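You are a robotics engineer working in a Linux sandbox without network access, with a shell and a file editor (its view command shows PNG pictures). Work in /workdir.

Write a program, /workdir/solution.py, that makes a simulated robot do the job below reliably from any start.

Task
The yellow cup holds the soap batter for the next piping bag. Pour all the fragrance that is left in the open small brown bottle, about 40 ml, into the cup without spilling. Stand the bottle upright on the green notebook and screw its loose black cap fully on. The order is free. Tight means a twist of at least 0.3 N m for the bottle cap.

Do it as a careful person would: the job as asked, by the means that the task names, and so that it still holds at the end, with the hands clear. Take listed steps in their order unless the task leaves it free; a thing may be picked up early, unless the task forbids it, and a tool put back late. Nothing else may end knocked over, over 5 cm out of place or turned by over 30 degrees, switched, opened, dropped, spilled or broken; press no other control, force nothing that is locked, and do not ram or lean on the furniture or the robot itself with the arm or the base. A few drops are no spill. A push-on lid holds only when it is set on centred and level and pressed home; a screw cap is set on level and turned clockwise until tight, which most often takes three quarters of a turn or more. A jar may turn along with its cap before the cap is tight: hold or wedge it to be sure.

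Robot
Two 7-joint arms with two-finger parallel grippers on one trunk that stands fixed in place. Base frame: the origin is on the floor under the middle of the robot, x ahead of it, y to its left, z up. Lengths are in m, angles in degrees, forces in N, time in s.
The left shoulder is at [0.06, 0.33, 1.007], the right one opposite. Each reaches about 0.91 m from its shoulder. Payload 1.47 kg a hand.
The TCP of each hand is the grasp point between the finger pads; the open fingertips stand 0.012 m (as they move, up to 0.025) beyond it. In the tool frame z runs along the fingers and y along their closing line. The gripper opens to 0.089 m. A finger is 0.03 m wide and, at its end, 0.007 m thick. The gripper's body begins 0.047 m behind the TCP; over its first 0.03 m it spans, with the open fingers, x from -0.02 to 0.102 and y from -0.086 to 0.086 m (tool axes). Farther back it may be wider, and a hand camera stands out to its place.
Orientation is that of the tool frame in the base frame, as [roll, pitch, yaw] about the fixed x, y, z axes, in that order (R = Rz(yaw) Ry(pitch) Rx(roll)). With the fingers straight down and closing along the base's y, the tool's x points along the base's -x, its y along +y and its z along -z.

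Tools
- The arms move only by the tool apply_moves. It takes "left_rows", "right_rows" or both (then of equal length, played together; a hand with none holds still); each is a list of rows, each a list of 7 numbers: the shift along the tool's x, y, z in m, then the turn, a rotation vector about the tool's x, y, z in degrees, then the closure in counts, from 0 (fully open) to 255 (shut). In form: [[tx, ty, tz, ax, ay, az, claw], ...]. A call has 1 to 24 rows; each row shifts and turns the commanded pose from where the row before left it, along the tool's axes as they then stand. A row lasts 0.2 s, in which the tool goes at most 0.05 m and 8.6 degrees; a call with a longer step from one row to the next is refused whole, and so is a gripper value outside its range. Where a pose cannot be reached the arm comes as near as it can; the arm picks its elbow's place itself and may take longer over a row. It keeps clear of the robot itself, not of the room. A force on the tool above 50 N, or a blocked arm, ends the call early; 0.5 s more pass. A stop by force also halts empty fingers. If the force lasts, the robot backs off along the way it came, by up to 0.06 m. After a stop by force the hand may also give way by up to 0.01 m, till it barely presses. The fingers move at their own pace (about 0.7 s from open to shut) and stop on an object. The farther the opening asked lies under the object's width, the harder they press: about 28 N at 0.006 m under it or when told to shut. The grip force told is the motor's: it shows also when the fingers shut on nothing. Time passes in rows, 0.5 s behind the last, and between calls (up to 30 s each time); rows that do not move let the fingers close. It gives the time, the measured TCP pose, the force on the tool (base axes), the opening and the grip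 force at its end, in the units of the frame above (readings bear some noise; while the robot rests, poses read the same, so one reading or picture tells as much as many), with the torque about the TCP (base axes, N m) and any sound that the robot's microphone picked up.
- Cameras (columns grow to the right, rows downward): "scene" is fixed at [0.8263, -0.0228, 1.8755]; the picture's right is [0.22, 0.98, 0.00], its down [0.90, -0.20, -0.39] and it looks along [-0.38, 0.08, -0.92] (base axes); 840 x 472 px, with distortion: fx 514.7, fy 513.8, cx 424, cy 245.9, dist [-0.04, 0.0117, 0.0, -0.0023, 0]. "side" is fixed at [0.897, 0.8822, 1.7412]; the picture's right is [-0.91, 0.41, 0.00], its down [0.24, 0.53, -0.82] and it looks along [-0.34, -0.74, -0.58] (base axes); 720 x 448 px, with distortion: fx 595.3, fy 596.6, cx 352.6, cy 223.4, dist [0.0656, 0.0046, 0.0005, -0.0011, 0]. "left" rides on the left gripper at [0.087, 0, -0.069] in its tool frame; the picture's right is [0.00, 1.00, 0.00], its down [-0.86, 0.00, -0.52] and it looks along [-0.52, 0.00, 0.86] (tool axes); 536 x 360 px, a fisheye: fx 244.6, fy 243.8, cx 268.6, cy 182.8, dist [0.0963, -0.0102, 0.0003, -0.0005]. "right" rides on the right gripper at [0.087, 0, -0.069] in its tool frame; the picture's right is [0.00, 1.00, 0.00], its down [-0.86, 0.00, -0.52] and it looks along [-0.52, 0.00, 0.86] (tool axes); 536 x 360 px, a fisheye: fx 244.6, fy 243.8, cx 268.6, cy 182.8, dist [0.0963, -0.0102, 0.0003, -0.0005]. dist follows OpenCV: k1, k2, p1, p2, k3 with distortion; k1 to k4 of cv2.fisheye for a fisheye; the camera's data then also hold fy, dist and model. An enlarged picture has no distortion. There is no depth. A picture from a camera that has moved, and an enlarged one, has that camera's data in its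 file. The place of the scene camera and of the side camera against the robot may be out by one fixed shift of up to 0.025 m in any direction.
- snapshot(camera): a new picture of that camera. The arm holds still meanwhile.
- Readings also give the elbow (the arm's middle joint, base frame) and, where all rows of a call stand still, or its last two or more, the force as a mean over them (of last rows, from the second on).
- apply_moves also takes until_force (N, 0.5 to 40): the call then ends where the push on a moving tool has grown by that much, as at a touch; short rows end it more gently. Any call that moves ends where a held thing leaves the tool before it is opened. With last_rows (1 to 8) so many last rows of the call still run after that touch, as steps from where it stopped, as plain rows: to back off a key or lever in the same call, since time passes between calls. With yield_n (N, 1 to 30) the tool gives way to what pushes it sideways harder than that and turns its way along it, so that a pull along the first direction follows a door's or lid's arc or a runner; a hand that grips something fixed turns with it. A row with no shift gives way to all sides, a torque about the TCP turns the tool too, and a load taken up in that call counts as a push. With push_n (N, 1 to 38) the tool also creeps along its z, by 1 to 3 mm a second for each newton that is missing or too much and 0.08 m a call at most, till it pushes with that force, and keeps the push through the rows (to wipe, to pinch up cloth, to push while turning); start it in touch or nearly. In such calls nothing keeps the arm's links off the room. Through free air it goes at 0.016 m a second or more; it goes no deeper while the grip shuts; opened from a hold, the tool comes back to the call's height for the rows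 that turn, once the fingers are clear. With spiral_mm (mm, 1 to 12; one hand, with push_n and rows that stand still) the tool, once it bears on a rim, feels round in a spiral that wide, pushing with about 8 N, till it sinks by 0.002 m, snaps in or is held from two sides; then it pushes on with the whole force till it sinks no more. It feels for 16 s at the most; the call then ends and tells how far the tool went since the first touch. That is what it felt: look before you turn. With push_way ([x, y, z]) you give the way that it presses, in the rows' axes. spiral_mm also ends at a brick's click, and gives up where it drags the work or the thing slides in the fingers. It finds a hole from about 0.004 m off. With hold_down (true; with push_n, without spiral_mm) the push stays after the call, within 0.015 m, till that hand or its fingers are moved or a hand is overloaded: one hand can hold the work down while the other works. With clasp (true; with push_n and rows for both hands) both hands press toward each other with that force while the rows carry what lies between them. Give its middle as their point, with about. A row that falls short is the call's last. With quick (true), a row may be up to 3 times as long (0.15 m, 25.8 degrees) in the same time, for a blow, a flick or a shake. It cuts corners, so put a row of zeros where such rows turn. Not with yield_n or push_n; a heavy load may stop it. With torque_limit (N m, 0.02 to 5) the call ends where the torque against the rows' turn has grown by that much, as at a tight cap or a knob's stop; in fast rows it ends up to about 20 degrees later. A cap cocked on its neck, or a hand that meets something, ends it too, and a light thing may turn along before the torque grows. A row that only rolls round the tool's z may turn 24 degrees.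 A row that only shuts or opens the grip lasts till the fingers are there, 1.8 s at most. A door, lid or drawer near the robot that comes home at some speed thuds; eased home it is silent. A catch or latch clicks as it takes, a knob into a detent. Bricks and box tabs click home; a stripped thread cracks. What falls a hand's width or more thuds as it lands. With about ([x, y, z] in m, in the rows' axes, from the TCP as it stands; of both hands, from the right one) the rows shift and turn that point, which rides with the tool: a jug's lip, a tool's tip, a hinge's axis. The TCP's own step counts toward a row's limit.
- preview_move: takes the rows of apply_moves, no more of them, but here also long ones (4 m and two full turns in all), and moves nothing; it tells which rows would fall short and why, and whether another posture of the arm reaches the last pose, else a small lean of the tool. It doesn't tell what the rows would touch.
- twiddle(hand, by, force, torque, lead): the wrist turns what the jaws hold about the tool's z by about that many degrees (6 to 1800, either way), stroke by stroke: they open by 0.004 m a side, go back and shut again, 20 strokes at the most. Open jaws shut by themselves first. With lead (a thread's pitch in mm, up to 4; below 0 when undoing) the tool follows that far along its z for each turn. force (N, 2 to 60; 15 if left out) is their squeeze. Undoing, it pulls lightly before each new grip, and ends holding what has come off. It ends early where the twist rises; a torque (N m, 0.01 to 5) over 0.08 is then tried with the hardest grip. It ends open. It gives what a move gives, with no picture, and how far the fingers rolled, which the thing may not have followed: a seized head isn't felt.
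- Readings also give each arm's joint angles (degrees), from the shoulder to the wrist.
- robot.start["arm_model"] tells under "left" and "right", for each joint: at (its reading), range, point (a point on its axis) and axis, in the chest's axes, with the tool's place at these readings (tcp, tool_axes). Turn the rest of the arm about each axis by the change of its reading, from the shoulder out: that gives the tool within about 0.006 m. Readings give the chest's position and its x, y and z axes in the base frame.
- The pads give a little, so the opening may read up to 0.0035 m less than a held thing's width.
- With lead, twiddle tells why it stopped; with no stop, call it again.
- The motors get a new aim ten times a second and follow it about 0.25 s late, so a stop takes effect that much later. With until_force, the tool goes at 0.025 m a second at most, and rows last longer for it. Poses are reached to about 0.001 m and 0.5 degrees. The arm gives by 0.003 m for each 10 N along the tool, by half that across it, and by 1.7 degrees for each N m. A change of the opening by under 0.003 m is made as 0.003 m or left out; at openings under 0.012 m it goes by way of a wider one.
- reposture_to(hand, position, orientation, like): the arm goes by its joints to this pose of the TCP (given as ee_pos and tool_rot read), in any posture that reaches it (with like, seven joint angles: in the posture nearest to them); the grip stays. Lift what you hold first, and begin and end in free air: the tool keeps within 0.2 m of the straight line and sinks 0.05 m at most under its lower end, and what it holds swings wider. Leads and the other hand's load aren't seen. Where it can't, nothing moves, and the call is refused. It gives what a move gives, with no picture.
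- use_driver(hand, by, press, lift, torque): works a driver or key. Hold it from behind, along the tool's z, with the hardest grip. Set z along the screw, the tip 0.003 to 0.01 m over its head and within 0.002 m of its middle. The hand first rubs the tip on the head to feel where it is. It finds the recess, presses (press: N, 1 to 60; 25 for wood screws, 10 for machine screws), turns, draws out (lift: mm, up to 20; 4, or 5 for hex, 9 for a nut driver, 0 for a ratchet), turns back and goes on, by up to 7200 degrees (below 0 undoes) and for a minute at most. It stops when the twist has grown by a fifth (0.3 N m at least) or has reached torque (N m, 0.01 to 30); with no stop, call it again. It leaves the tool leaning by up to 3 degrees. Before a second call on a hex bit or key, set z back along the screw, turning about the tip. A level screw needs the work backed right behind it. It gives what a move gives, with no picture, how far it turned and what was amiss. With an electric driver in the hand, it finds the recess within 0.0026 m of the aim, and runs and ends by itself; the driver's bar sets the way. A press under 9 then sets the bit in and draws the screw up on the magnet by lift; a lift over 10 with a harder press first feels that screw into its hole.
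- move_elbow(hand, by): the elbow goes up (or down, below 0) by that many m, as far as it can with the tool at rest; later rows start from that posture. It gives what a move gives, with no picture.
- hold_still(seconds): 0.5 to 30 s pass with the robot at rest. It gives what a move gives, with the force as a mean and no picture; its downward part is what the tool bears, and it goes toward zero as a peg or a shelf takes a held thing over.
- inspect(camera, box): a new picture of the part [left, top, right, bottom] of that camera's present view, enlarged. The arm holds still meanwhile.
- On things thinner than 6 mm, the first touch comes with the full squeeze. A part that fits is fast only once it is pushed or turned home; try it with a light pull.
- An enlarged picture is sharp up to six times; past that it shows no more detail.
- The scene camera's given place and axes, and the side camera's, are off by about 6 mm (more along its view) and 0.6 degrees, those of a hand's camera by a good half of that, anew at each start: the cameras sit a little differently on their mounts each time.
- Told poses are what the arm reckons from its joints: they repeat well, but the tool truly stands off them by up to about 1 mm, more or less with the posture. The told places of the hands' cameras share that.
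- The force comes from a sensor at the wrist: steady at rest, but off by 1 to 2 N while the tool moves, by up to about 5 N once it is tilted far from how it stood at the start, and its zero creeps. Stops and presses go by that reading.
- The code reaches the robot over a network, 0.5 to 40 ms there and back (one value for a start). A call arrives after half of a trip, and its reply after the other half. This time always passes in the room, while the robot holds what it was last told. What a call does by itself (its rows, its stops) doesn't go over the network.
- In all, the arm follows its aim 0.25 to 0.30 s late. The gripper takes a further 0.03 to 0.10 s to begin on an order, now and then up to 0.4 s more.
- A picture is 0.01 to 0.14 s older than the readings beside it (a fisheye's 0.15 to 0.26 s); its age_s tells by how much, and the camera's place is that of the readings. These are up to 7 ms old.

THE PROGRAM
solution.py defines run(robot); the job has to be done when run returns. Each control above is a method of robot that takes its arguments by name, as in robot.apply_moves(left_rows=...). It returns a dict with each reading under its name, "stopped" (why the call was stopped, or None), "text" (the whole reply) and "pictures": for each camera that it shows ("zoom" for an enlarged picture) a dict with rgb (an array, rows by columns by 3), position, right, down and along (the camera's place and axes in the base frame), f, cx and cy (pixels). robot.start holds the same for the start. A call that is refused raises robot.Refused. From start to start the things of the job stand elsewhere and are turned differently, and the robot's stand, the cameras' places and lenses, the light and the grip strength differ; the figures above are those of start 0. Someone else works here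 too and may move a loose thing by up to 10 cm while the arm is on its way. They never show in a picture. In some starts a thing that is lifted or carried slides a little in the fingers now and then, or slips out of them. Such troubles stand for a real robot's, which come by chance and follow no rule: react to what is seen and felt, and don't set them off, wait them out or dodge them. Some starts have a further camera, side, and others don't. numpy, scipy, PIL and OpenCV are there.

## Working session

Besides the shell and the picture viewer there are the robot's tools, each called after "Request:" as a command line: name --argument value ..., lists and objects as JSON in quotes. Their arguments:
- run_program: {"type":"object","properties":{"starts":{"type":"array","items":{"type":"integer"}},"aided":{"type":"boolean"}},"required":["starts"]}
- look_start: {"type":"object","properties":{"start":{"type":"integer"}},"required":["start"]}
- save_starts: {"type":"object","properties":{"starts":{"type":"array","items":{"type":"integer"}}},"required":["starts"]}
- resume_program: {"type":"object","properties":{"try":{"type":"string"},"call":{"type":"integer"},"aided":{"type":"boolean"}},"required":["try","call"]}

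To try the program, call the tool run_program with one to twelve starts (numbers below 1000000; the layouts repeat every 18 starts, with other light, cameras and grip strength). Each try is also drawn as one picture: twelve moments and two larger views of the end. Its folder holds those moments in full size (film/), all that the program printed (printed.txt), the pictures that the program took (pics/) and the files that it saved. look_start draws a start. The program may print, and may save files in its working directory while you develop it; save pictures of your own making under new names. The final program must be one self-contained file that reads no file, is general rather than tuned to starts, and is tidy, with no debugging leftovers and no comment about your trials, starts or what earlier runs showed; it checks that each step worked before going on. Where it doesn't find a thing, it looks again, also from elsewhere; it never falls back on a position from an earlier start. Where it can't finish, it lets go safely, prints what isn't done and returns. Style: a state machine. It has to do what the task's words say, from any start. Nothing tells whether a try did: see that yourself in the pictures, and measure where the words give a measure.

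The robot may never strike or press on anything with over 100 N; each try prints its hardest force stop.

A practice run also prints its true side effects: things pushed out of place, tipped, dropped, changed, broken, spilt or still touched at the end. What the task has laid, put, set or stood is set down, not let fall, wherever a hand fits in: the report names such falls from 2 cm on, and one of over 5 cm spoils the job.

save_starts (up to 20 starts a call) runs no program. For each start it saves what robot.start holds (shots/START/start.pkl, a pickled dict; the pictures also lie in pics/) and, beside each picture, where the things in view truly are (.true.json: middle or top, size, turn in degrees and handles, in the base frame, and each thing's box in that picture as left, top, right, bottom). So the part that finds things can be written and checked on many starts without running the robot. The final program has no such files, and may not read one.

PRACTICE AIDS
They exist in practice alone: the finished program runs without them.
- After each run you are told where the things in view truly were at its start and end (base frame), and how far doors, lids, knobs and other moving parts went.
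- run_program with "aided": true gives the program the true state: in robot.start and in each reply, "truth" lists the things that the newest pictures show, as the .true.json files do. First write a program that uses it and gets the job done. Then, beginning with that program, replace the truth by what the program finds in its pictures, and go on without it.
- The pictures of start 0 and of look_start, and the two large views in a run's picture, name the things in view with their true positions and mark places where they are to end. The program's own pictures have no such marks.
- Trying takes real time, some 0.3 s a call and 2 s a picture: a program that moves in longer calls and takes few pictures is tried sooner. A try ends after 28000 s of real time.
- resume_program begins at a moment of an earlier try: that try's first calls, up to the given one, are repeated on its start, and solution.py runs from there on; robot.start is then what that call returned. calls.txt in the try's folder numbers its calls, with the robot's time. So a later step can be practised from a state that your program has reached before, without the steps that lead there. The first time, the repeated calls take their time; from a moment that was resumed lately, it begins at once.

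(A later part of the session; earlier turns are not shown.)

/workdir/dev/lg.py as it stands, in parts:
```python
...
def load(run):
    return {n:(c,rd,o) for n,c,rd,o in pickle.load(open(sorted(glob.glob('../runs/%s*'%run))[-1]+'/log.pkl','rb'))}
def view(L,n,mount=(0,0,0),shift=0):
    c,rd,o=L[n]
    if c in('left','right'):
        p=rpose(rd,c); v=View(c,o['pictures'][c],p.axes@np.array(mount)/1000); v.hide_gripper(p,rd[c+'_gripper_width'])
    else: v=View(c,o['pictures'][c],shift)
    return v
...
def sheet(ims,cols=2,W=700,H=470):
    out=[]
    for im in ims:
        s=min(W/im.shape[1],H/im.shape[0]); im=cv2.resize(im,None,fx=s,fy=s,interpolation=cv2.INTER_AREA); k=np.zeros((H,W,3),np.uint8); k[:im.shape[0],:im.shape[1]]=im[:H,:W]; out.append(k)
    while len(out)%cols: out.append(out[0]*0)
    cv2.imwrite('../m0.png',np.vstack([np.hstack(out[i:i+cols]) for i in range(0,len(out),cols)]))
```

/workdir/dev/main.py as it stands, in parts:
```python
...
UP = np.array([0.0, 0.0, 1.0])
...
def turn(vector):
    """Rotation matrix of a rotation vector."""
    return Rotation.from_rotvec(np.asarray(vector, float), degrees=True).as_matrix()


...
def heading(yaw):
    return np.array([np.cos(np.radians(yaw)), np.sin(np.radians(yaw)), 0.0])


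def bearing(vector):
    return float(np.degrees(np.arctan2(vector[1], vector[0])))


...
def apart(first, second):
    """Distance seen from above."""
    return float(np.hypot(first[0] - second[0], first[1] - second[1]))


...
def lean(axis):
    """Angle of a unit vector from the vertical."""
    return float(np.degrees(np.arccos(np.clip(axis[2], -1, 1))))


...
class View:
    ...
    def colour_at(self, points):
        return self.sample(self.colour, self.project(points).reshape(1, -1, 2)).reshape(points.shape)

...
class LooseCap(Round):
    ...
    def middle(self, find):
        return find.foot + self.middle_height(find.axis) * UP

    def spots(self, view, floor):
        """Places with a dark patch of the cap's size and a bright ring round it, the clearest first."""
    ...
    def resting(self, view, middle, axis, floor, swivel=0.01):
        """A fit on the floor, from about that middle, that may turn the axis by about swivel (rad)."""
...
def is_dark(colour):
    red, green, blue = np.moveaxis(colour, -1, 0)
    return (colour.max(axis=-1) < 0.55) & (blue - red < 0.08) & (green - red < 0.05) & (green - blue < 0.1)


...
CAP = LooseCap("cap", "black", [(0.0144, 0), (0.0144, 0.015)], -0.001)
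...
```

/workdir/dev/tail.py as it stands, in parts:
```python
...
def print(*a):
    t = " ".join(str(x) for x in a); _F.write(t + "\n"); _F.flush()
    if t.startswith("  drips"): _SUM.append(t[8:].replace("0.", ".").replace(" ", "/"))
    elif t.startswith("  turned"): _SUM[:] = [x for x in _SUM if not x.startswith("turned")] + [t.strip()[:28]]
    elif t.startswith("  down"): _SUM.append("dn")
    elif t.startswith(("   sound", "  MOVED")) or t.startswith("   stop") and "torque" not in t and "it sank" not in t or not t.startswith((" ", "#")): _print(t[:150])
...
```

Request:
run_program --starts '[100,101,102,103,105,107,108,109,112,113,114,115]' --aided true

```text
start 100: the program ran to its end; ended at 191 s after 173 calls; force stops 0; side effects: fragrance is still touched; picture: runs/046_start100/film.png
truly, at the start (base frame, m): fragrance bottle middle [0.599, 0.031, 0.956], turned 77.0 degrees; plastic cup middle [0.534, 0.309, 0.959], turned -14.0 degrees; notebook middle [0.455, -0.2, 0.906], turned -3.0 degrees; bottle cap middle [0.45, 0.05, 0.908], turned -90.0 degrees
truly, at the end (base frame, m): fragrance bottle middle [0.46, -0.209, 0.969], turned 43.0 degrees; plastic cup middle [0.534, 0.309, 0.959], turned -14.0 degrees; notebook middle [0.455, -0.2, 0.906], turned -3.0 degrees; bottle cap middle [0.46, -0.209, 1.023], turned -89.0 degrees; tare key middle [0.712, -0.299, 0.935], slid to -0.0 (shut 0.0, open 0.002); star nozzle middle [0.719, -0.11, 0.909], turned -163.0 degrees; teaspoon middle [0.53, -0.47, 0.907], turned -15.0 degrees; digital scale middle [0.811, -0.313, 0.921], turned -135.0 degrees; silicone spatula middle [0.487, -0.58, 0.904], turned -6.0 degrees; clear piping bag middle [0.874, -0.11,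 0.908]
truly, parts that move: tare key slides from 0 (shut) to 2 (open) mm: -0 at the start, -0 to -0 on the way, -0 at the end; yellow clip bar turns from 0 (shut) to 60 (open) degrees: 52 at the start, 52 to 52 on the way, 52 at the end; yellow clip hook turns from 0 (shut) to 20 (open) degrees: -0 at the start, -0 to -0 on the way, -0 at the end; right bench cupboard door turns from 0 (shut) to 108 (open) degrees: 0 at the start, 0 to 0 on the way, 0 at the end
FAULT drop_low
carry_cap: the held thing left the tool (injected)
   stop 111 stopped in row 5 (right hand): the held thing left the tool; the commanded pose is now the
carry_cap: stopped in row 5 (right hand): the held thing left the tool; the commanded pose is now the measured one
reached screwing err [ 0.0  1.1 -0.3] tilt 0
The job is done.
cpu 12 dn

start 101: the program ran to its end; ended at 245 s after 217 calls; force stops 0; side effects: fragrance is still touched; picture: runs/046_start101/film.png
truly, at the start (base frame, m): fragrance bottle middle [0.719, 0.013, 0.956], turned -34.0 degrees; plastic cup middle [0.686, 0.192, 0.959], turned 180.0 degrees; notebook middle [0.553, -0.316, 0.906], turned 132.0 degrees
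truly, at the end (base frame, m): fragrance bottle middle [0.555, -0.313, 0.969], turned -68.0 degrees; plastic cup middle [0.686, 0.192, 0.959], turned 180.0 degrees; notebook middle [0.553, -0.316, 0.906], turned 132.0 degrees; bottle cap middle [0.555, -0.313, 1.023], turned -90.0 degrees; teaspoon middle [0.63, -0.52, 0.907], turned -15.0 degrees; tare key middle [0.812, -0.349, 0.935], slid to -0.0 (shut 0.0, open 0.002); star nozzle middle [0.819, -0.16, 0.909], turned -163.0 degrees; silicone spatula middle [0.587, -0.63, 0.904], turned -6.0 degrees; digital scale middle [0.911, -0.363, 0.921], turned -135.0 degrees; top right unit drawer middle [0.667, -0.7, 0.779], slid to 0.0 (shut 0.0, open 0.475); batter jug middle [0.811, -0.671, 0.973], turned 30.0 degrees
truly, parts that move: tare key slides from 0 (shut) to 2 (open) mm: -0 at the start, -0 to -0 on the way, -0 at the end; yellow clip bar turns from 0 (shut) to 60 (open) degrees: 52 at the start, 52 to 52 on the way, 52 at the end; yellow clip hook turns from 0 (shut) to 20 (open) degrees: -0 at the start, -0 to -0 on the way, -0 at the end; top right unit drawer slides from 0 (shut) to 475 (open) mm: 0 at the start, 0 to 0 on the way, 0 at the end
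FAULT drop_wait
carry_cap: the held thing left the tool (injected)
renew_cap_grip: the cap is not between the fingers
reached screwing err [-0.9  1.1 -0.0] tilt 0
The job is done.
cpu 11 dn dn dn dn

start 102: the program ran to its end; ended at 290 s after 234 calls; force stops 0; side effects: none; picture: runs/046_start102/film.png
truly, at the start (base frame, m): fragrance bottle middle [0.6, 0.047, 0.956], turned 107.0 degrees; plastic cup middle [0.626, 0.26, 0.959], turned 24.0 degrees; notebook middle [0.574, -0.234, 0.906], turned 149.0 degrees; bottle cap middle [0.5, 0.0, 0.908], turned -90.0 degrees
truly, at the end (base frame, m): fragrance bottle middle [0.576, -0.238, 0.969], turned 76.0 degrees; plastic cup middle [0.626, 0.26, 0.959], turned 24.0 degrees; notebook middle [0.574, -0.234, 0.906], turned 149.0 degrees; teaspoon middle [0.58, -0.52, 0.907], turned -15.0 degrees; bottle cap middle [0.576, -0.238, 1.02], turned -83.0 degrees; silicone spatula middle [0.537, -0.63, 0.904], turned -6.0 degrees
truly, parts that move: yellow clip bar turns from 0 (shut) to 60 (open) degrees: 52 at the start, 52 to 52 on the way, 52 at the end; yellow clip hook turns from 0 (shut) to 20 (open) degrees: -0 at the start, -0 to -0 on the way, -0 at the end; tare key slides from 0 (shut) to 2 (open) mm: -0 at the start, -0 to -0 on the way, -0 at the end
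FAULT drop_neck
seat_cap: the held thing left the tool (injected)
The cap is tight at 0.42 N m, after 352 degrees.
The job is done.
cpu 11 dn dn dn dn

start 103: the program ran to its end; ended at 475 s after 449 calls; force stops 0; side effects: none; picture: runs/046_start103/film.png
truly, at the start (base frame, m): fragrance bottle middle [0.778, 0.065, 0.956], turned -125.0 degrees; plastic cup middle [0.68, 0.207, 0.959], turned -161.0 degrees; notebook middle [0.629, -0.259, 0.906], turned 151.0 degrees
truly, at the end (base frame, m): fragrance bottle middle [0.625, -0.26, 0.969], turned -155.0 degrees; plastic cup middle [0.68, 0.207, 0.959], turned -161.0 degrees; notebook middle [0.629, -0.259, 0.906], turned 151.0 degrees; silicone spatula middle [0.588, -0.58, 0.904], turned -6.0 degrees; teaspoon middle [0.63, -0.47, 0.907], turned -15.0 degrees
truly, parts that move: yellow clip bar turns from 0 (shut) to 60 (open) degrees: 52 at the start, 52 to 52 on the way, 52 at the end; tare key slides from 0 (shut) to 2 (open) mm: -0 at the start, -0 to -0 on the way, -0 at the end; yellow clip hook turns from 0 (shut) to 20 (open) degrees: -0 at the start, -0 to -0 on the way, -0 at the end; top right unit drawer slides from 0 (shut) to 475 (open) mm: 0 at the start, 0 to 0 on the way, 0 at the end
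FAULT drop_rise
seat_cap: the held thing left the tool (injected)
take_cap: the cap is not where it was seen
take_cap: the cap is not where it was seen
take_cap: the cap is not where it was seen
take_cap: the cap is not where it was seen
take_cap: the cap is not where it was seen
take_cap: the cap is not where it was seen
take_cap: the cap is not where it was seen
take_cap: the cap is not where it was seen
take_cap: the cap is not where it was seen
take_cap: the cap is not where it was seen
take_cap: the cap is not where it was seen
take_cap: the cap is not where it was seen
take_cap: the cap is not where it was seen
take_cap: the cap is not where it was seen
take_cap: the cap is not where it was seen
Not done: screwing the cap tight.
cpu 47 dn dn dn dn

start 105: the program ran to its end; ended at 236 s after 210 calls; force stops 0; side effects: fragrance is still touched; picture: runs/046_start105/film.png
truly, at the start (base frame, m): fragrance bottle middle [0.692, 0.066, 0.956], turned 153.0 degrees; plastic cup middle [0.675, 0.233, 0.959], turned -115.0 degrees; notebook middle [0.562, -0.248, 0.906], turned -45.0 degrees; bottle cap middle [0.55, 0.05, 0.908], turned -90.0 degrees
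truly, at the end (base frame, m): fragrance bottle middle [0.563, -0.253, 0.969], turned 130.0 degrees; plastic cup middle [0.675, 0.233, 0.959], turned -115.0 degrees; notebook middle [0.562, -0.248, 0.906], turned -45.0 degrees; bottle cap middle [0.563, -0.253, 1.023], turned -90.0 degrees; teaspoon middle [0.63, -0.47, 0.907], turned -15.0 degrees; tare key middle [0.812, -0.299, 0.935], slid to -0.0 (shut 0.0, open 0.002); star nozzle middle [0.819, -0.11, 0.909], turned -163.0 degrees; silicone spatula middle [0.587, -0.58, 0.904], turned -6.0 degrees; digital scale middle [0.911, -0.313, 0.921], turned -135.0 degrees; clear piping bag middle [0.974, -0.11, 0.908]; batter jug middle [0.811, -0.621, 0.973], turned 30.0 degrees
truly, parts that move: tare key slides from 0 (shut) to 2 (open) mm: -0 at the start, -0 to -0 on the way, -0 at the end; yellow clip bar turns from 0 (shut) to 60 (open) degrees: 52 at the start, 52 to 52 on the way, 52 at the end; yellow clip hook turns from 0 (shut) to 20 (open) degrees: -0 at the start, -0 to -0 on the way, -0 at the end; top right unit drawer slides from 0 (shut) to 475 (open) mm: 0 at the start, 0 to 0 on the way, 0 at the end
FAULT drop_bottle
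carry_to_cup: the held thing left the tool (injected)
reached screwing err [-0.8 -0.4 -0.5] tilt 0
The job is done.
cpu 13 dn dn

start 107: the program ran to its end; ended at 209 s after 188 calls; force stops 0; side effects: fragrance is still touched; picture: runs/046_start107/film.png
truly, at the start (base frame, m): fragrance bottle middle [0.584, -0.051, 0.956], turned 69.0 degrees; plastic cup middle [0.588, 0.147, 0.959], turned 78.0 degrees; notebook middle [0.555, -0.218, 0.906], turned 93.0 degrees; bottle cap middle [0.5, 0.0, 0.908], turned -90.0 degrees
truly, at the end (base frame, m): fragrance bottle middle [0.555, -0.213, 0.969], turned 47.0 degrees; plastic cup middle [0.588, 0.147, 0.959], turned 78.0 degrees; notebook middle [0.555, -0.218, 0.906], turned 93.0 degrees; bottle cap middle [0.555, -0.213, 1.023], turned -92.0 degrees; star nozzle middle [0.769, -0.16, 0.909], turned -163.0 degrees; tare key middle [0.762, -0.349, 0.935], slid to -0.0 (shut 0.0, open 0.002); teaspoon middle [0.58, -0.52, 0.907], turned -15.0 degrees; digital scale middle [0.861, -0.363, 0.921], turned -135.0 degrees; clear piping bag middle [0.924, -0.16, 0.908]; silicone spatula middle [0.537, -0.63, 0.904], turned -6.0 degrees; yellow clip bar middle [0.917, -0.002, 0.905], turned to 52.0 degrees (shut 0.0, open 60.0); bag clip middle [0.937, -0.019, 0.906], turned 25.0 degrees
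truly, parts that move: tare key slides from 0 (shut) to 2 (open) mm: -0 at the start, -0 to -0 on the way, -0 at the end; yellow clip bar turns from 0 (shut) to 60 (open) degrees: 52 at the start, 52 to 52 on the way, 52 at the end; yellow clip hook turns from 0 (shut) to 20 (open) degrees: -0 at the start, -0 to -0 on the way, -0 at the end
FAULT cup
  MOVED {'cup': array([0.6, 0.1, 0.9])}
reached screwing err [-0.7  0.9 -0.9] tilt 0
The job is done.
cpu 11 dn dn

start 108: the program ran to its end; ended at 143 s after 126 calls; force stops 0; side effects: fragrance is still touched; picture: runs/046_start108/film.png
truly, at the start (base frame, m): fragrance bottle middle [0.763, 0.027, 0.956], turned -143.0 degrees; plastic cup middle [0.662, 0.186, 0.959], turned 84.0 degrees; notebook middle [0.615, -0.152, 0.906], turned -7.0 degrees; bottle cap middle [0.55, 0.05, 0.908], turned -90.0 degrees
truly, at the end (base frame, m): fragrance bottle middle [0.619, -0.16, 0.969], turned -171.0 degrees; plastic cup middle [0.662, 0.186, 0.959], turned 84.0 degrees; notebook middle [0.615, -0.152, 0.906], turned -7.0 degrees; bottle cap middle [0.62, -0.16, 1.023], turned -91.0 degrees; star nozzle middle [0.819, -0.11, 0.909], turned -163.0 degrees; tare key middle [0.812, -0.299, 0.935], slid to -0.0 (shut 0.0, open 0.002); teaspoon middle [0.63, -0.47, 0.907], turned -15.0 degrees; digital scale middle [0.911, -0.313, 0.921], turned -135.0 degrees; clear piping bag middle [0.974, -0.11, 0.908]; yellow clip bar middle [0.967, 0.048, 0.905], turned to 52.0 degrees (shut 0.0, open 60.0); bag clip middle [0.987, 0.031, 0.906], turned 25.0 degrees; silicone spatula middle [0.588, -0.58, 0.904], turned -6.0 degrees
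truly, parts that move: tare key slides from 0 (shut) to 2 (open) mm: -0 at the start, -0 to -0 on the way, -0 at the end; yellow clip bar turns from 0 (shut) to 60 (open) degrees: 52 at the start, 52 to 52 on the way, 52 at the end; yellow clip hook turns from 0 (shut) to 20 (open) degrees: -0 at the start, -0 to -0 on the way, -0 at the end
FAULT cap
take_cap: the cap is not where it was seen
reached screwing err [-2.2  0.1 -1.0] tilt 0
The job is done.
cpu 9 dn

start 109: the program ran to its end; ended at 183 s after 162 calls; force stops 0; side effects: fragrance is still touched; picture: runs/046_start109/film.png
truly, at the start (base frame, m): fragrance bottle middle [0.587, 0.013, 0.956], turned 63.0 degrees; plastic cup middle [0.602, 0.108, 0.959], turned -22.0 degrees; notebook middle [0.498, -0.361, 0.906], turned -28.0 degrees; bottle cap middle [0.5, -0.05, 0.908], turned -90.0 degrees
truly, at the end (base frame, m): fragrance bottle middle [0.49, -0.368, 0.969], turned 14.0 degrees; plastic cup middle [0.602, 0.108, 0.959], turned -22.0 degrees; notebook middle [0.498, -0.361, 0.906], turned -28.0 degrees; bottle cap middle [0.49, -0.368, 1.023], turned -87.0 degrees; teaspoon middle [0.58, -0.57, 0.907], turned -15.0 degrees; tare key middle [0.762, -0.399, 0.935], slid to -0.0 (shut 0.0, open 0.002); star nozzle middle [0.769, -0.21, 0.909], turned -163.0 degrees; silicone spatula middle [0.537, -0.68, 0.904], turned -6.0 degrees; digital scale middle [0.861, -0.413, 0.921], turned -135.0 degrees; top right unit drawer middle [0.617, -0.75, 0.779], slid to 0.0 (shut 0.0, open 0.475)
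truly, parts that move: yellow clip bar turns from 0 (shut) to 60 (open) degrees: 52 at the start, 52 to 52 on the way, 52 at the end; yellow clip hook turns from 0 (shut) to 20 (open) degrees: -0 at the start, -0 to -0 on the way, -0 at the end; tare key slides from 0 (shut) to 2 (open) mm: -0 at the start, -0 to -0 on the way, -0 at the end; top right unit drawer slides from 0 (shut) to 475 (open) mm: 0 at the start, 0 to 0 on the way, 0 at the end
FAULT fetch
reached screwing err [-1.0 -0.3 -2.1] tilt 0
The job is done.
cpu 10 dn dn dn SP

start 112: the program ran to its end; ended at 759 s after 774 calls; force stops 0; side effects: none; picture: runs/046_start112/film.png
truly, at the start (base frame, m): fragrance bottle middle [0.624, 0.016, 0.956], turned 159.0 degrees; plastic cup middle [0.575, 0.141, 0.959], turned 20.0 degrees; notebook middle [0.499, -0.324, 0.906], turned 8.0 degrees; bottle cap middle [0.45, 0.0, 0.908], turned -90.0 degrees
truly, at the end (base frame, m): fragrance bottle middle [0.505, -0.331, 0.969], turned 122.0 degrees; plastic cup middle [0.575, 0.141, 0.959], turned 20.0 degrees; notebook middle [0.499, -0.324, 0.906], turned 8.0 degrees; teaspoon middle [0.53, -0.52, 0.907], turned -15.0 degrees; silicone spatula middle [0.488, -0.63, 0.904], turned -6.0 degrees
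truly, parts that move: yellow clip bar turns from 0 (shut) to 60 (open) degrees: 52 at the start, 52 to 52 on the way, 52 at the end; tare key slides from 0 (shut) to 2 (open) mm: -0 at the start, -0 to -0 on the way, -0 at the end; yellow clip hook turns from 0 (shut) to 20 (open) degrees: -0 at the start, -0 to -0 on the way, -0 at the end; top right unit drawer slides from 0 (shut) to 475 (open) mm: 0 at the start, 0 to 0 on the way, 0 at the end
FAULT drop_rise
seat_cap: the held thing left the tool (injected)
hold_bottle: the bottle is not where it was seen
hold_bottle: the bottle is not where it was seen
hold_bottle: the bottle is not where it was seen
hold_bottle: the bottle is not where it was seen
hold_bottle: the bottle is not where it was seen
hold_bottle: the bottle is not where it was seen
hold_bottle: the bottle is not where it was seen
hold_bottle: the bottle is not where it was seen
hold_bottle: the bottle is not where it was seen
hold_bottle: the bottle is not where it was seen
hold_bottle: the bottle is not where it was seen
hold_bottle: the bottle is not where it was seen
hold_bottle: the bottle is not where it was seen
hold_bottle: the bottle is not where it was seen
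hold_bottle: the bottle is not where it was seen
Not done: screwing the cap tight.
cpu 77 dn dn

start 113: the program ran to its end; ended at 389 s after 346 calls; force stops 0; side effects: none; picture: runs/046_start113/film.png
truly, at the start (base frame, m): fragrance bottle middle [0.655, 0.026, 0.956], turned -178.0 degrees; plastic cup middle [0.666, 0.197, 0.959], turned -30.0 degrees; notebook middle [0.531, -0.137, 0.906], turned 99.0 degrees; bottle cap middle [0.55, 0.0, 0.908], turned -90.0 degrees
truly, at the end (base frame, m): fragrance bottle middle [0.533, -0.137, 0.969], turned 154.0 degrees; plastic cup middle [0.666, 0.197, 0.959], turned -30.0 degrees; notebook middle [0.53, -0.136, 0.906], turned 99.0 degrees; bottle cap middle [0.649, -0.23, 0.908], turned 32.0 degrees; tare key middle [0.812, -0.349, 0.935], slid to -0.0 (shut 0.0, open 0.002); star nozzle middle [0.819, -0.16, 0.909], turned -163.0 degrees; teaspoon middle [0.63, -0.52, 0.907], turned -15.0 degrees; digital scale middle [0.911, -0.363, 0.921], turned -135.0 degrees; clear piping bag middle [0.974, -0.16, 0.908]; yellow clip bar middle [0.967, -0.002, 0.905], turned to 52.0 degrees (shut 0.0, open 60.0); bag clip middle [0.987, -0.019, 0.906], turned 25.0 degrees; silicone spatula middle [0.588, -0.63, 0.904], turned -6.0 degrees
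truly, parts that move: tare key slides from 0 (shut) to 2 (open) mm: -0 at the start, -0 to -0 on the way, -0 at the end; yellow clip bar turns from 0 (shut) to 60 (open) degrees: 52 at the start, 52 to 52 on the way, 52 at the end; yellow clip hook turns from 0 (shut) to 20 (open) degrees: -0 at the start, -0 to -0 on the way, -0 at the end
FAULT drop_rise
seat_cap: the held thing left the tool (injected)
take_cap: the cap lies otherwise than expected, tilted by 180 degrees
take_cap: the cap lies otherwise than expected, tilted by 150 degrees
take_cap: the cap lies otherwise than expected, tilted by 37 degrees
take_cap: the cap lies otherwise than expected, tilted by 180 degrees
take_cap: the cap lies otherwise than expected, tilted by 150 degrees
take_cap: the cap lies otherwise than expected, tilted by 38 degrees
take_cap: the cap lies otherwise than expected, tilted by 151 degrees
recover: the right hand fell short of its pose
recover: the right hand fell short of its pose
recover: the right hand fell short of its pose
recover: the right hand fell short of its pose
recover: the right hand fell short of its pose
recover: the right hand fell short of its pose
recover: the right hand fell short of its pose
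recover: the right hand fell short of its pose
give_up: the right hand fell short of its pose
Not done: screwing the cap tight.
cpu 23 dn dn dn dn dn

start 114: the program ran to its end; ended at 281 s after 247 calls; force stops 0; side effects: fragrance is still touched; picture: runs/046_start114/film.png
truly, at the start (base frame, m): fragrance bottle middle [0.64, 0.126, 0.956], turned -167.0 degrees; plastic cup middle [0.591, 0.396, 0.959], turned -97.0 degrees; notebook middle [0.516, -0.147, 0.906], turned -3.0 degrees; bottle cap middle [0.5, 0.05, 0.908], turned -90.0 degrees
truly, at the end (base frame, m): fragrance bottle middle [0.517, -0.159, 0.969], turned 159.0 degrees; plastic cup middle [0.591, 0.396, 0.959], turned -97.0 degrees; notebook middle [0.516, -0.147, 0.906], turned -3.0 degrees; bottle cap middle [0.517, -0.159, 1.023], turned -103.0 degrees; star nozzle middle [0.769, -0.11, 0.909], turned -163.0 degrees; teaspoon middle [0.58, -0.47, 0.907], turned -15.0 degrees; digital scale middle [0.861, -0.313, 0.921], turned -135.0 degrees; clear piping bag middle [0.924, -0.11, 0.908]; silicone spatula middle [0.537, -0.58, 0.904], turned -6.0 degrees
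truly, parts that move: yellow clip bar turns from 0 (shut) to 60 (open) degrees: 52 at the start, 52 to 52 on the way, 52 at the end; tare key slides from 0 (shut) to 2 (open) mm: -0 at the start, -0 to -0 on the way, -0 at the end; yellow clip hook turns from 0 (shut) to 20 (open) degrees: -0 at the start, -0 to -0 on the way, -0 at the end
FAULT drop_rise
   sound 116 ['heard: thud']
seat_cap: the held thing left the tool (injected)
take_cap: the cap is not between the fingers
   stop 185 stopped in row 9 (right hand): the held thing left the tool; the commanded pose is now the
shift_cap: stopped in row 9 (right hand): the held thing left the tool; the commanded pose is now the measured one
reached screwing err [ 0.4  1.3 -0.8] tilt 0
The job is done.
cpu 15 dn dn dn

start 115: the program ran to its end; ended at 252 s after 227 calls; force stops 0; side effects: fragrance is still touched; picture: runs/046_start115/film.png
truly, at the start (base frame, m): fragrance bottle middle [0.63, 0.067, 0.956], turned -62.0 degrees; plastic cup middle [0.598, 0.305, 0.959], turned 89.0 degrees; notebook middle [0.566, -0.316, 0.906], turned -40.0 degrees; bottle cap middle [0.5, 0.0, 0.908], turned -90.0 degrees
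truly, at the end (base frame, m): fragrance bottle middle [0.577, -0.319, 0.969], turned -99.0 degrees; plastic cup middle [0.598, 0.305, 0.959], turned 89.0 degrees; notebook middle [0.566, -0.316, 0.906], turned -40.0 degrees; bottle cap middle [0.577, -0.319, 1.023], turned -99.0 degrees; tare key middle [0.762, -0.349, 0.935], slid to -0.0 (shut 0.0, open 0.002); teaspoon middle [0.58, -0.52, 0.907], turned -15.0 degrees; star nozzle middle [0.769, -0.16, 0.909], turned -163.0 degrees; digital scale middle [0.861, -0.363, 0.921], turned -135.0 degrees; silicone spatula middle [0.538, -0.63, 0.904], turned -6.0 degrees; clear piping bag middle [0.924, -0.16, 0.908]; batter jug middle [0.761, -0.671, 0.973], turned 30.0 degrees; top right unit drawer middle [0.617, -0.7, 0.779], slid to 0.0 (shut 0.0, open 0.475)
truly, parts that move: yellow clip bar turns from 0 (shut) to 60 (open) degrees: 52 at the start, 52 to 52 on the way, 52 at the end; yellow clip hook turns from 0 (shut) to 20 (open) degrees: -0 at the start, -0 to -0 on the way, -0 at the end; tare key slides from 0 (shut) to 2 (open) mm: -0 at the start, -0 to -0 on the way, -0 at the end; top right unit drawer slides from 0 (shut) to 475 (open) mm: 0 at the start, 0 to 0 on the way, 0 at the end
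FAULT side
carry_cap: injected
take_cap: the cap lies otherwise than expected, tilted by 93 degrees
recover: the right hand fell short of its pose
recover: the right hand fell short of its pose
recover: the right hand fell short of its pose
recover: the right hand fell short of its pose
recover: the right hand fell short of its pose
recover: the right hand fell short of its pose
recover: the right hand fell short of its pose
recover: the right hand fell short of its pose
recover: the right hand fell short of its pose
recover: the right hand fell short of its pose
reached screwing err [-0.4  0.1 -0.4] tilt 0
The job is done.
cpu 13 dn dn
```

```bash
cd /workdir/runs; for s in 103 112; do echo == $s; sed -n '/injected/,$p' 046_start$s/trace.txt | head -24; done; for s in 113 114 115; do echo == $s; sed -n '/injected/,$p' 046_start$s/trace.txt | grep -v "^# survey\|confirm bottle" | uniq | head -64; done
```

```text
== 103
seat_cap: the held thing left the tool (injected)
# recover 129 t 147.1
  feel True z 0.9598 foot 0.9111
  down {'bottle': [623, -259, 910], 'cup': [671, 208, 897]}
# survey 142 t 166.6
  find cap scene err [-3.2 -0.2  4.3] tilt 151 False
# take_cap 147 t 169.4
take_cap: the cap is not where it was seen
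# recover 157 t 178.0
# survey 162 t 186.2
  find cap scene err [-3.3  0.4  4.3] tilt 151 False
# take_cap 168 t 189.2
take_cap: the cap is not where it was seen
# recover 178 t 197.7
# survey 183 t 205.8
  find cap scene err [-3.2 -0.2  4.3] tilt 151 False
# take_cap 187 t 208.6
take_cap: the cap is not where it was seen
# recover 197 t 218.3
# survey 202 t 226.5
  find cap scene err [-3.2 -0.2  4.3] tilt 151 False
# take_cap 208 t 229.8
take_cap: the cap is not where it was seen
# recover 218 t 238.1
== 112
seat_cap: the held thing left the tool (injected)
# recover 111 t 122.2
  feel True z 0.9606 foot 0.9128
  down {'bottle': [504, -330, 912], 'cup': [576, 139, 899]}
# survey 124 t 141.3
  find cap scene False False
  find cap side False False
  find cap left False True
# reach_over_cap 147 t 150.3
# hold_bottle 151 t 156.8
hold_bottle: the bottle is not where it was seen
# recover 156 t 163.8
# survey 166 t 178.2
  find cap scene False False
  find cap side False False
  find cap left False True
# reach_over_cap 189 t 187.1
# hold_bottle 193 t 193.8
hold_bottle: the bottle is not where it was seen
# recover 198 t 202.4
# survey 208 t 216.6
  find cap scene False False
  find cap side False False
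  find cap left False False
== 113
seat_cap: the held thing left the tool (injected)
# recover 113 t 130.7
  feel True z 0.9622 foot 0.9134
  down {'bottle': [533, -137, 913], 'cup': [668, 198, 900]}
  find cap scene err [ 4.2 -0.8  7.3] tilt 151 False
# take_cap 130 t 153.3
take_cap: the cap lies otherwise than expected, tilted by 180 degrees
# recover 140 t 161.7
  find cap scene err [ 4.2 -0.8  7.3] tilt 151 False
# take_cap 149 t 172.2
take_cap: the cap lies otherwise than expected, tilted by 150 degrees
# recover 159 t 180.7
  find cap scene err [ 4.2 -0.8  7.3] tilt 151 False
# take_cap 168 t 191.2
take_cap: the cap lies otherwise than expected, tilted by 37 degrees
# recover 178 t 200.5
  find cap scene err [ 4.2 -0.7  7.3] tilt 151 False
# take_cap 187 t 211.8
take_cap: the cap lies otherwise than expected, tilted by 180 degrees
# recover 197 t 221.1
  find cap scene err [ 4.2 -0.8  7.3] tilt 151 False
# take_cap 206 t 232.6
take_cap: the cap lies otherwise than expected, tilted by 150 degrees
# recover 216 t 242.7
  find cap scene err [ 4.2 -0.7  7.3] tilt 151 False
# take_cap 225 t 253.5
take_cap: the cap lies otherwise than expected, tilted by 38 degrees
# recover 235 t 262.2
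  find cap scene err [ 4.2 -0.7  7.3] tilt 151 False
# take_cap 244 t 273.8
take_cap: the cap lies otherwise than expected, tilted by 151 degrees
# recover 254 t 283.8
  find cap scene err [ 4.2 -0.7  7.3] tilt 151 False
# take_cap 263 t 294.5
  confirm cap err [ 0.6  0.1 -5.7] tilt 151 [-4.5 -0.5 -8.9]
  feel True z 0.9386 
# shift_cap 282 t 314.8
  feel True z 0.9269 foot 0.9001
  down {'bottle': [533, -140, 913], 'cup': [668, 198, 900], 'cap': [649, -230, 900]}
# recover 287 t 326.7
  find cap scene err [ 2.5 -3.8 -6.7] tilt 90 False
# take_cap 296 t 337.8
  confirm cap err [-0.1 -1.7 -6.7] tilt 90 [-2.0 -9.8  0.2]
  feel True z 0.9258 
# shift_cap 315 t 357.3
  feel True z 0.9255 foot 0.9001
  down {'bottle': [532, -140, 913], 'cup': [668, 198, 900], 'cap': [649, -230, 900]}
# recover 319 t 366.0
recover: the right hand fell short of its pose
# recover 322 t 369.4
recover: the right hand fell short of its pose
# recover 325 t 371.9
recover: the right hand fell short of its pose
# recover 328 t 374.2
recover: the right hand fell short of its pose
# recover 331 t 376.8
recover: the right hand fell short of its pose
# recover 334 t 379.5
recover: the right hand fell short of its pose
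# recover 337 t 381.9
recover: the right hand fell short of its pose
# recover 340 t 384.2
recover: the right hand fell short of its pose
# recover 343 t 386.6
== 114
seat_cap: the held thing left the tool (injected)
# recover 118 t 129.6
  feel True z 0.9612 foot 0.9130
  down {'bottle': [517, -158, 912], 'cup': [591, 397, 899]}
  find cap scene err [-0.1 -7.6 -0.8] tilt 0 False
# take_cap 135 t 150.3
  confirm cap err [ 1.3 -1.6 -0.8] tilt 0 [ 0.0  0.0 10.0]
  feel True z 0.9399 
take_cap: the cap is not between the fingers
# recover 153 t 171.8
  find cap scene err [ 0.0 -7.8 -0.8] tilt 0 False
# take_cap 162 t 184.1
  confirm cap err [ 1.4 -1.6 -0.8] tilt 0 [ 0.0  0.0 10.0]
  feel True z 0.9397 
# shift_cap 182 t 207.3
   stop 185 stopped in row 9 (right hand): the held thing left the tool; the commanded pose is now the
shift_cap: stopped in row 9 (right hand): the held thing left the tool; the commanded pose is now the measured one
# recover 185 t 212.9
  find cap scene err [ 1.6 -8.1 -0.8] tilt 0 False
# take_cap 194 t 225.4
  confirm cap err [-2.2 -3.3 -0.8] tilt 0 [ 0.0  0.0 10.0]
  feel True z 0.9229 
# carry_cap 213 t 243.8
# hold_bottle 214 t 245.9
# renew_cap_grip 232 t 262.7
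  cap fit (array([-0.1,  2.9, -0.4]), '0.77 0.61')
  grip 234 r [ 0.8  0.0 26.0] 90 err [-0.6 -0.6  0.2] tilt 0 w 0.0288
# seat_cap 234 t 263.7
  grip 240 l [-44.3   1.7  20.1] 15 err [ 0.4 -1.0  0.2] tilt 0 w 0.0456
  cap fit (array([1.7, 0.3, 1.0]), '1.00 0.61')
  grip 240 r [ 2.6  0.3 27.0] 90 err [ 1.0 -1.1 -0.9] tilt 0 w 0.0288
  feel True z 1.0411 foot 1.0141
reached screwing err [ 0.4  1.3 -0.8] tilt 0
The job is done.
cpu 15 dn dn dn
== 115
carry_cap: injected
# recover 86 t 96.5
  find cap scene err [ 2.4 -0.0 -7.4] tilt 90 False
# take_cap 95 t 106.0
take_cap: the cap lies otherwise than expected, tilted by 93 degrees
# recover 105 t 115.5
  find cap scene err [ 2.4 -0.0 -7.4] tilt 90 False
# take_cap 114 t 125.4
  confirm cap err [ 0.6  0.2 -7.4] tilt 90 [-9.1  4.1  0.7]
  feel True z 0.9267 
# shift_cap 133 t 146.6
  feel True z 0.9265 foot 0.9011
  down {'bottle': [581, -321, 913], 'cup': [596, 308, 900], 'cap': [490, -2, 900]}
# recover 137 t 155.1
recover: the right hand fell short of its pose
# recover 140 t 159.2
recover: the right hand fell short of its pose
# recover 143 t 161.9
recover: the right hand fell short of its pose
# recover 146 t 164.2
recover: the right hand fell short of its pose
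# recover 149 t 166.5
recover: the right hand fell short of its pose
# recover 152 t 168.8
recover: the right hand fell short of its pose
# recover 155 t 171.1
recover: the right hand fell short of its pose
# recover 158 t 173.5
recover: the right hand fell short of its pose
# recover 161 t 175.8
recover: the right hand fell short of its pose
# recover 164 t 178.2
recover: the right hand fell short of its pose
# recover 167 t 180.5
  find cap scene err [ 2.9 -0.0 -0.4] tilt 0 False
# take_cap 174 t 188.8
  confirm cap err [-4.8  0.6 -0.4] tilt 0 [ 0.0  0.0 10.0]
  feel True z 0.9237 
# carry_cap 193 t 207.1
# hold_bottle 195 t 215.8
# renew_cap_grip 212 t 233.2
  cap fit (array([-0.0,  1.8,  0.0]), '0.98 0.56')
  grip 214 r [ 1.3  0.0 25.7] 90 err [-3.0  1.8  1.6] tilt 0 w 0.0287
# seat_cap 214 t 234.3
  grip 220 l [-45.3   0.9  19.5] 15 err [-0.8 -0.7  0.1] tilt 0 w 0.0464
  cap fit (array([2.1, 1.5, 2.3]), '0.99 0.64')
  grip 220 r [ 3.5  1.5 28.0] 90 err [-1.2 -1.0 -1.1] tilt 0 w 0.0287
  feel True z 1.0421 foot 1.0141
reached screwing err [-0.4  0.1 -0.4] tilt 0
The job is done.
cpu 13 dn dn
```

```bash
cd /workdir/dev; cat > s1.py <<'E'
from lg import *
def gam(v): return np.clip(255*(v.rgb[:,:,::-1]/255.)**0.7,0,255).astype(np.uint8)
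ims=[]
for s,cam,lo,cnt in ((103,'right',147,2),(112,'scene',124,1),(112,'left',124,2),(113,'right',130,2),(114,'right',135,3)):
    L=load('046_start%d'%s)
    for n in [n for n in sorted(L) if n>lo and L[n][0]==cam][:cnt]:
        v=view(L,n); im=gam(v)
        if cam=='scene': im=im[60:400,100:600]
        ims.append(im); t=[t for t in L[n][2]['truth'] if t['name']=='bottle cap']; print(s,n,cam,t and (t[0]['centre'],t[0]['tilt']))
sheet(ims,cols=3,W=536,H=360)
for s,n0 in((113,319),(115,137)):
    L=load('046_start%d'%s); n=[n for n in sorted(L) if 0<n<n0][-1]; rd=L[n][1]; print({k:rd[k] for k in rd if k.startswith('right') and ('pos' in k or 'rot' in k or 'joint' in k)})
E
python s1.py
```

```text
103 152 right ([0.71, -0.303, 0.914], 151)
103 156 right ([0.71, -0.303, 0.914], 151)
112 125 scene []
112 139 left []
112 156 left ([0.715, -0.423, 0.914], 89)
113 135 right ([0.657, -0.169, 0.914], 151)
113 139 right ([0.657, -0.169, 0.914], 151)
114 140 right ([0.555, -0.167, 0.921], 0)
114 144 right ([0.555, -0.167, 0.921], 0)
114 153 right ([0.555, -0.167, 0.921], 0)
{'right_ee_pos': [0.6515, -0.2385, 0.9287], 'right_tool_rot': [-179.9, 14.9, -98.0], 'right_joint angles': [20.4, 25.4, -20.3, 92.5, 26.2, 63.1, 88.3]}
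{'right_ee_pos': [0.4832, 0.0008, 0.9298], 'right_tool_rot': [-179.9, 14.9, 155.9], 'right_joint angles': [38.7, 10.9, 4.3, 112.0, -18.3, 52.8, -102.4]}
```

View /workdir/m0.png

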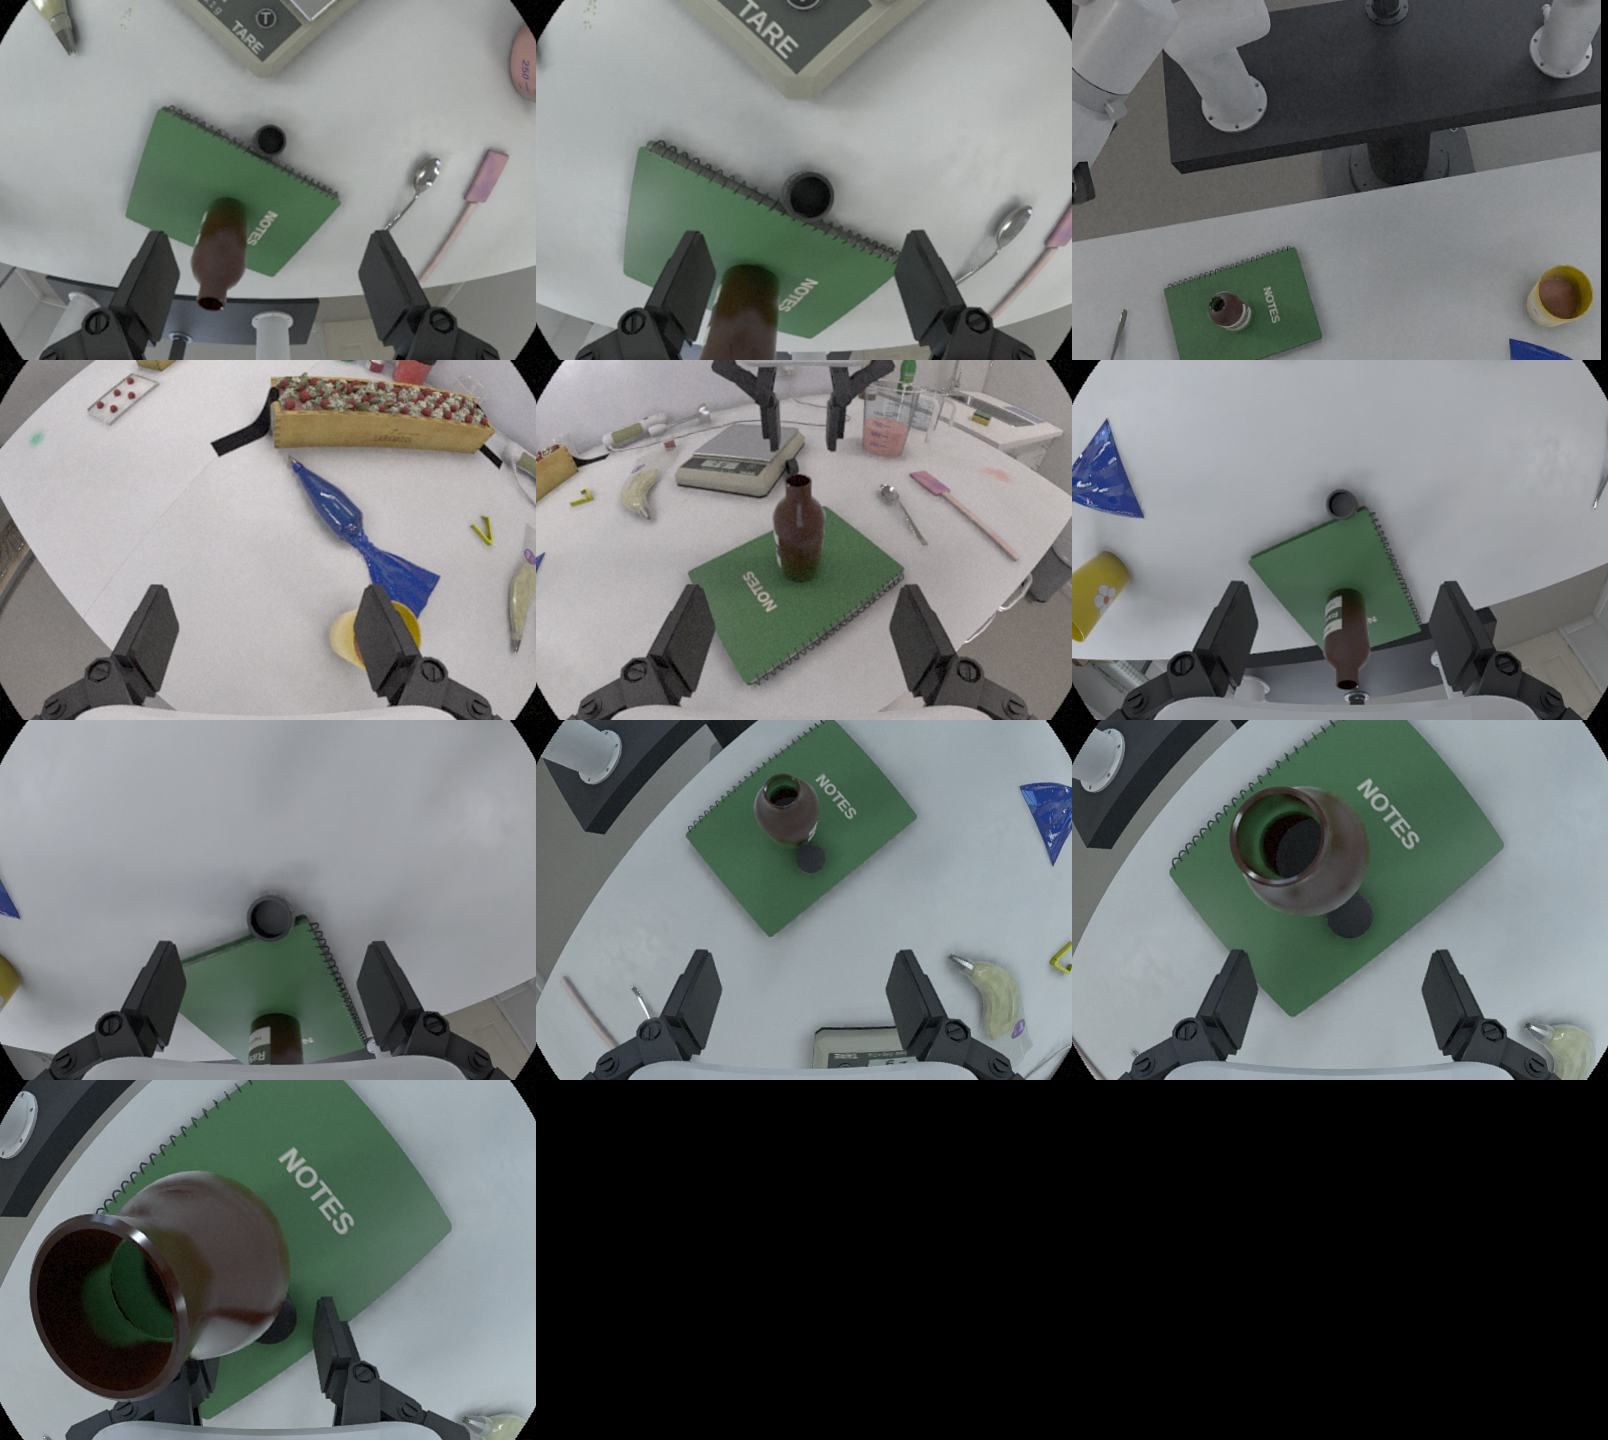

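```bash
cd /workdir/dev; cat > s5.py <<'E'
from lg import *
import time
np.set_printoptions(precision=2)
def pairs(run):
    L=load(run); ns=[n for n in sorted(L) if n>0 and L[n][0]=='right' and L[n][1]['right_gripper_width']>.08]
    mr=[L[n][2][3] for n in L if n<0][-1]
    for a,b in zip(ns,ns[1:]):
        if b-a==4:
            t=[t for t in L[b][2]['truth'] if t['name']=='bottle cap']
            if t: yield a,[view(L,a,mr*1000),view(L,b,mr*1000)],np.array(t[0]['centre']),t[0]['tilt']
if __name__=='__main__':
  for run in ('046_start103','046_start113'):
    for k,(n,vs,c,tilt) in enumerate(pairs(run)):
        if k in (1,2,3):
            sp=[s for s in CAP.spots(vs[0],.9) if apart(s,c)<.03]; mid=sp[0] if sp else c
            res=[]
            for floor,(ti,yaw) in product((.9,.913),CAP.ATTITUDES):
                f=CAP.resting(vs[1],mid,turn(ti*heading(yaw))@UP,floor,swivel=.5); m=CAP.resting(vs[0],CAP.middle(f),f.axis,floor)
                res.append((f.match,m.match,floor,lean(f.axis),bearing(f.axis),apart(f.foot,c)*1000,apart(f.foot,m.foot)*1000,f.seen,is_dark(vs[1].colour_at(CAP.middle(f)))))
            res=np.array(res); res=res[np.argsort(-res[:,0]-res[:,1])]
            print(run,n,tilt,len(sp)); print(res[:5])
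E
python s5.py
```

```text
046_start103 152 151 1
[[  0.69   0.66   0.9   36.09  35.63   4.97   0.73   1.     1.  ]
 [  0.67   0.64   0.9   39.69 -33.36   4.89   0.8    1.     1.  ]
 [  0.55   0.71   0.91  26.44 130.18   1.87   4.29   1.     1.  ]
 [  0.54   0.69   0.91  29.26 130.34   2.09   4.27   1.     1.  ]
 [  0.56   0.67   0.91  29.95 129.32   2.18   4.5    1.     1.  ]]
046_start103 173 151 1
[[  0.67   0.65   0.9   44.85 -53.33   5.     1.27   1.     1.  ]
 [  0.58   0.72   0.91  24.93 129.09   1.86   4.14   1.     1.  ]
 [  0.69   0.61   0.9   35.71  35.22   5.     1.06   1.     1.  ]
 [  0.64   0.64   0.9   40.92 -33.32   4.92   1.14   1.     1.  ]
 [  0.56   0.72   0.91  25.76 130.34   1.88   4.17   1.     1.  ]]
046_start103 192 151 1
[[  0.65   0.69   0.91  26.61 131.55   1.91   4.13   1.     1.  ]
 [  0.69   0.61   0.9   36.41  33.15   4.85   0.97   1.     1.  ]
 [  0.63   0.64   0.9   39.91 -32.17   4.8    0.92   1.     1.  ]
 [  0.6    0.63   0.91  29.72 127.33   2.56   4.76   1.     1.  ]
 [  0.53   0.7    0.91  27.29 131.31   2.05   4.21   1.     1.  ]]
046_start113 135 151 1
[[   0.76    0.84    0.9    29.77    9.9     2.26    0.15    1.      1.  ]
 [   0.73    0.85    0.9    33.96  -33.39    1.6     0.78    1.      1.  ]
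 [   0.66    0.86    0.9    18.84 -133.37    2.18    0.95    1.      1.  ]
 [   0.76    0.76    0.9     9.73 -163.32    2.85    1.45    1.      1.  ]
 [   0.65    0.8     0.9     1.92   -2.66    3.73    2.2     1.      1.  ]]
046_start113 154 151 1
[[   0.75    0.88    0.9    30.74    9.43    1.44    0.47    1.      1.  ]
 [   0.76    0.87    0.9    29.96    5.64    1.49    0.57    1.      1.  ]
 [   0.75    0.87    0.9    30.68    9.31    1.45    0.47    1.      1.  ]
 [   0.62    0.81    0.9    45.98  -94.38    2.86    1.29    1.      1.  ]
 [   0.68    0.74    0.9    27.71 -167.58    0.61    0.45    1.      1.  ]]
046_start113 173 151 1
[[   0.88    0.85    0.9    37.57   22.43    3.16    0.37    1.      1.  ]
 [   0.87    0.83    0.9    37.31   -5.87    1.9     0.35    1.      1.  ]
 [   0.81    0.85    0.9    17.15 -114.58    3.49    0.88    1.      1.  ]
 [   0.77    0.82    0.9    72.9   -38.1     3.74    0.17    1.      1.  ]
 [   0.74    0.84    0.9    17.21 -104.23    3.39    0.91    1.      1.  ]]
```

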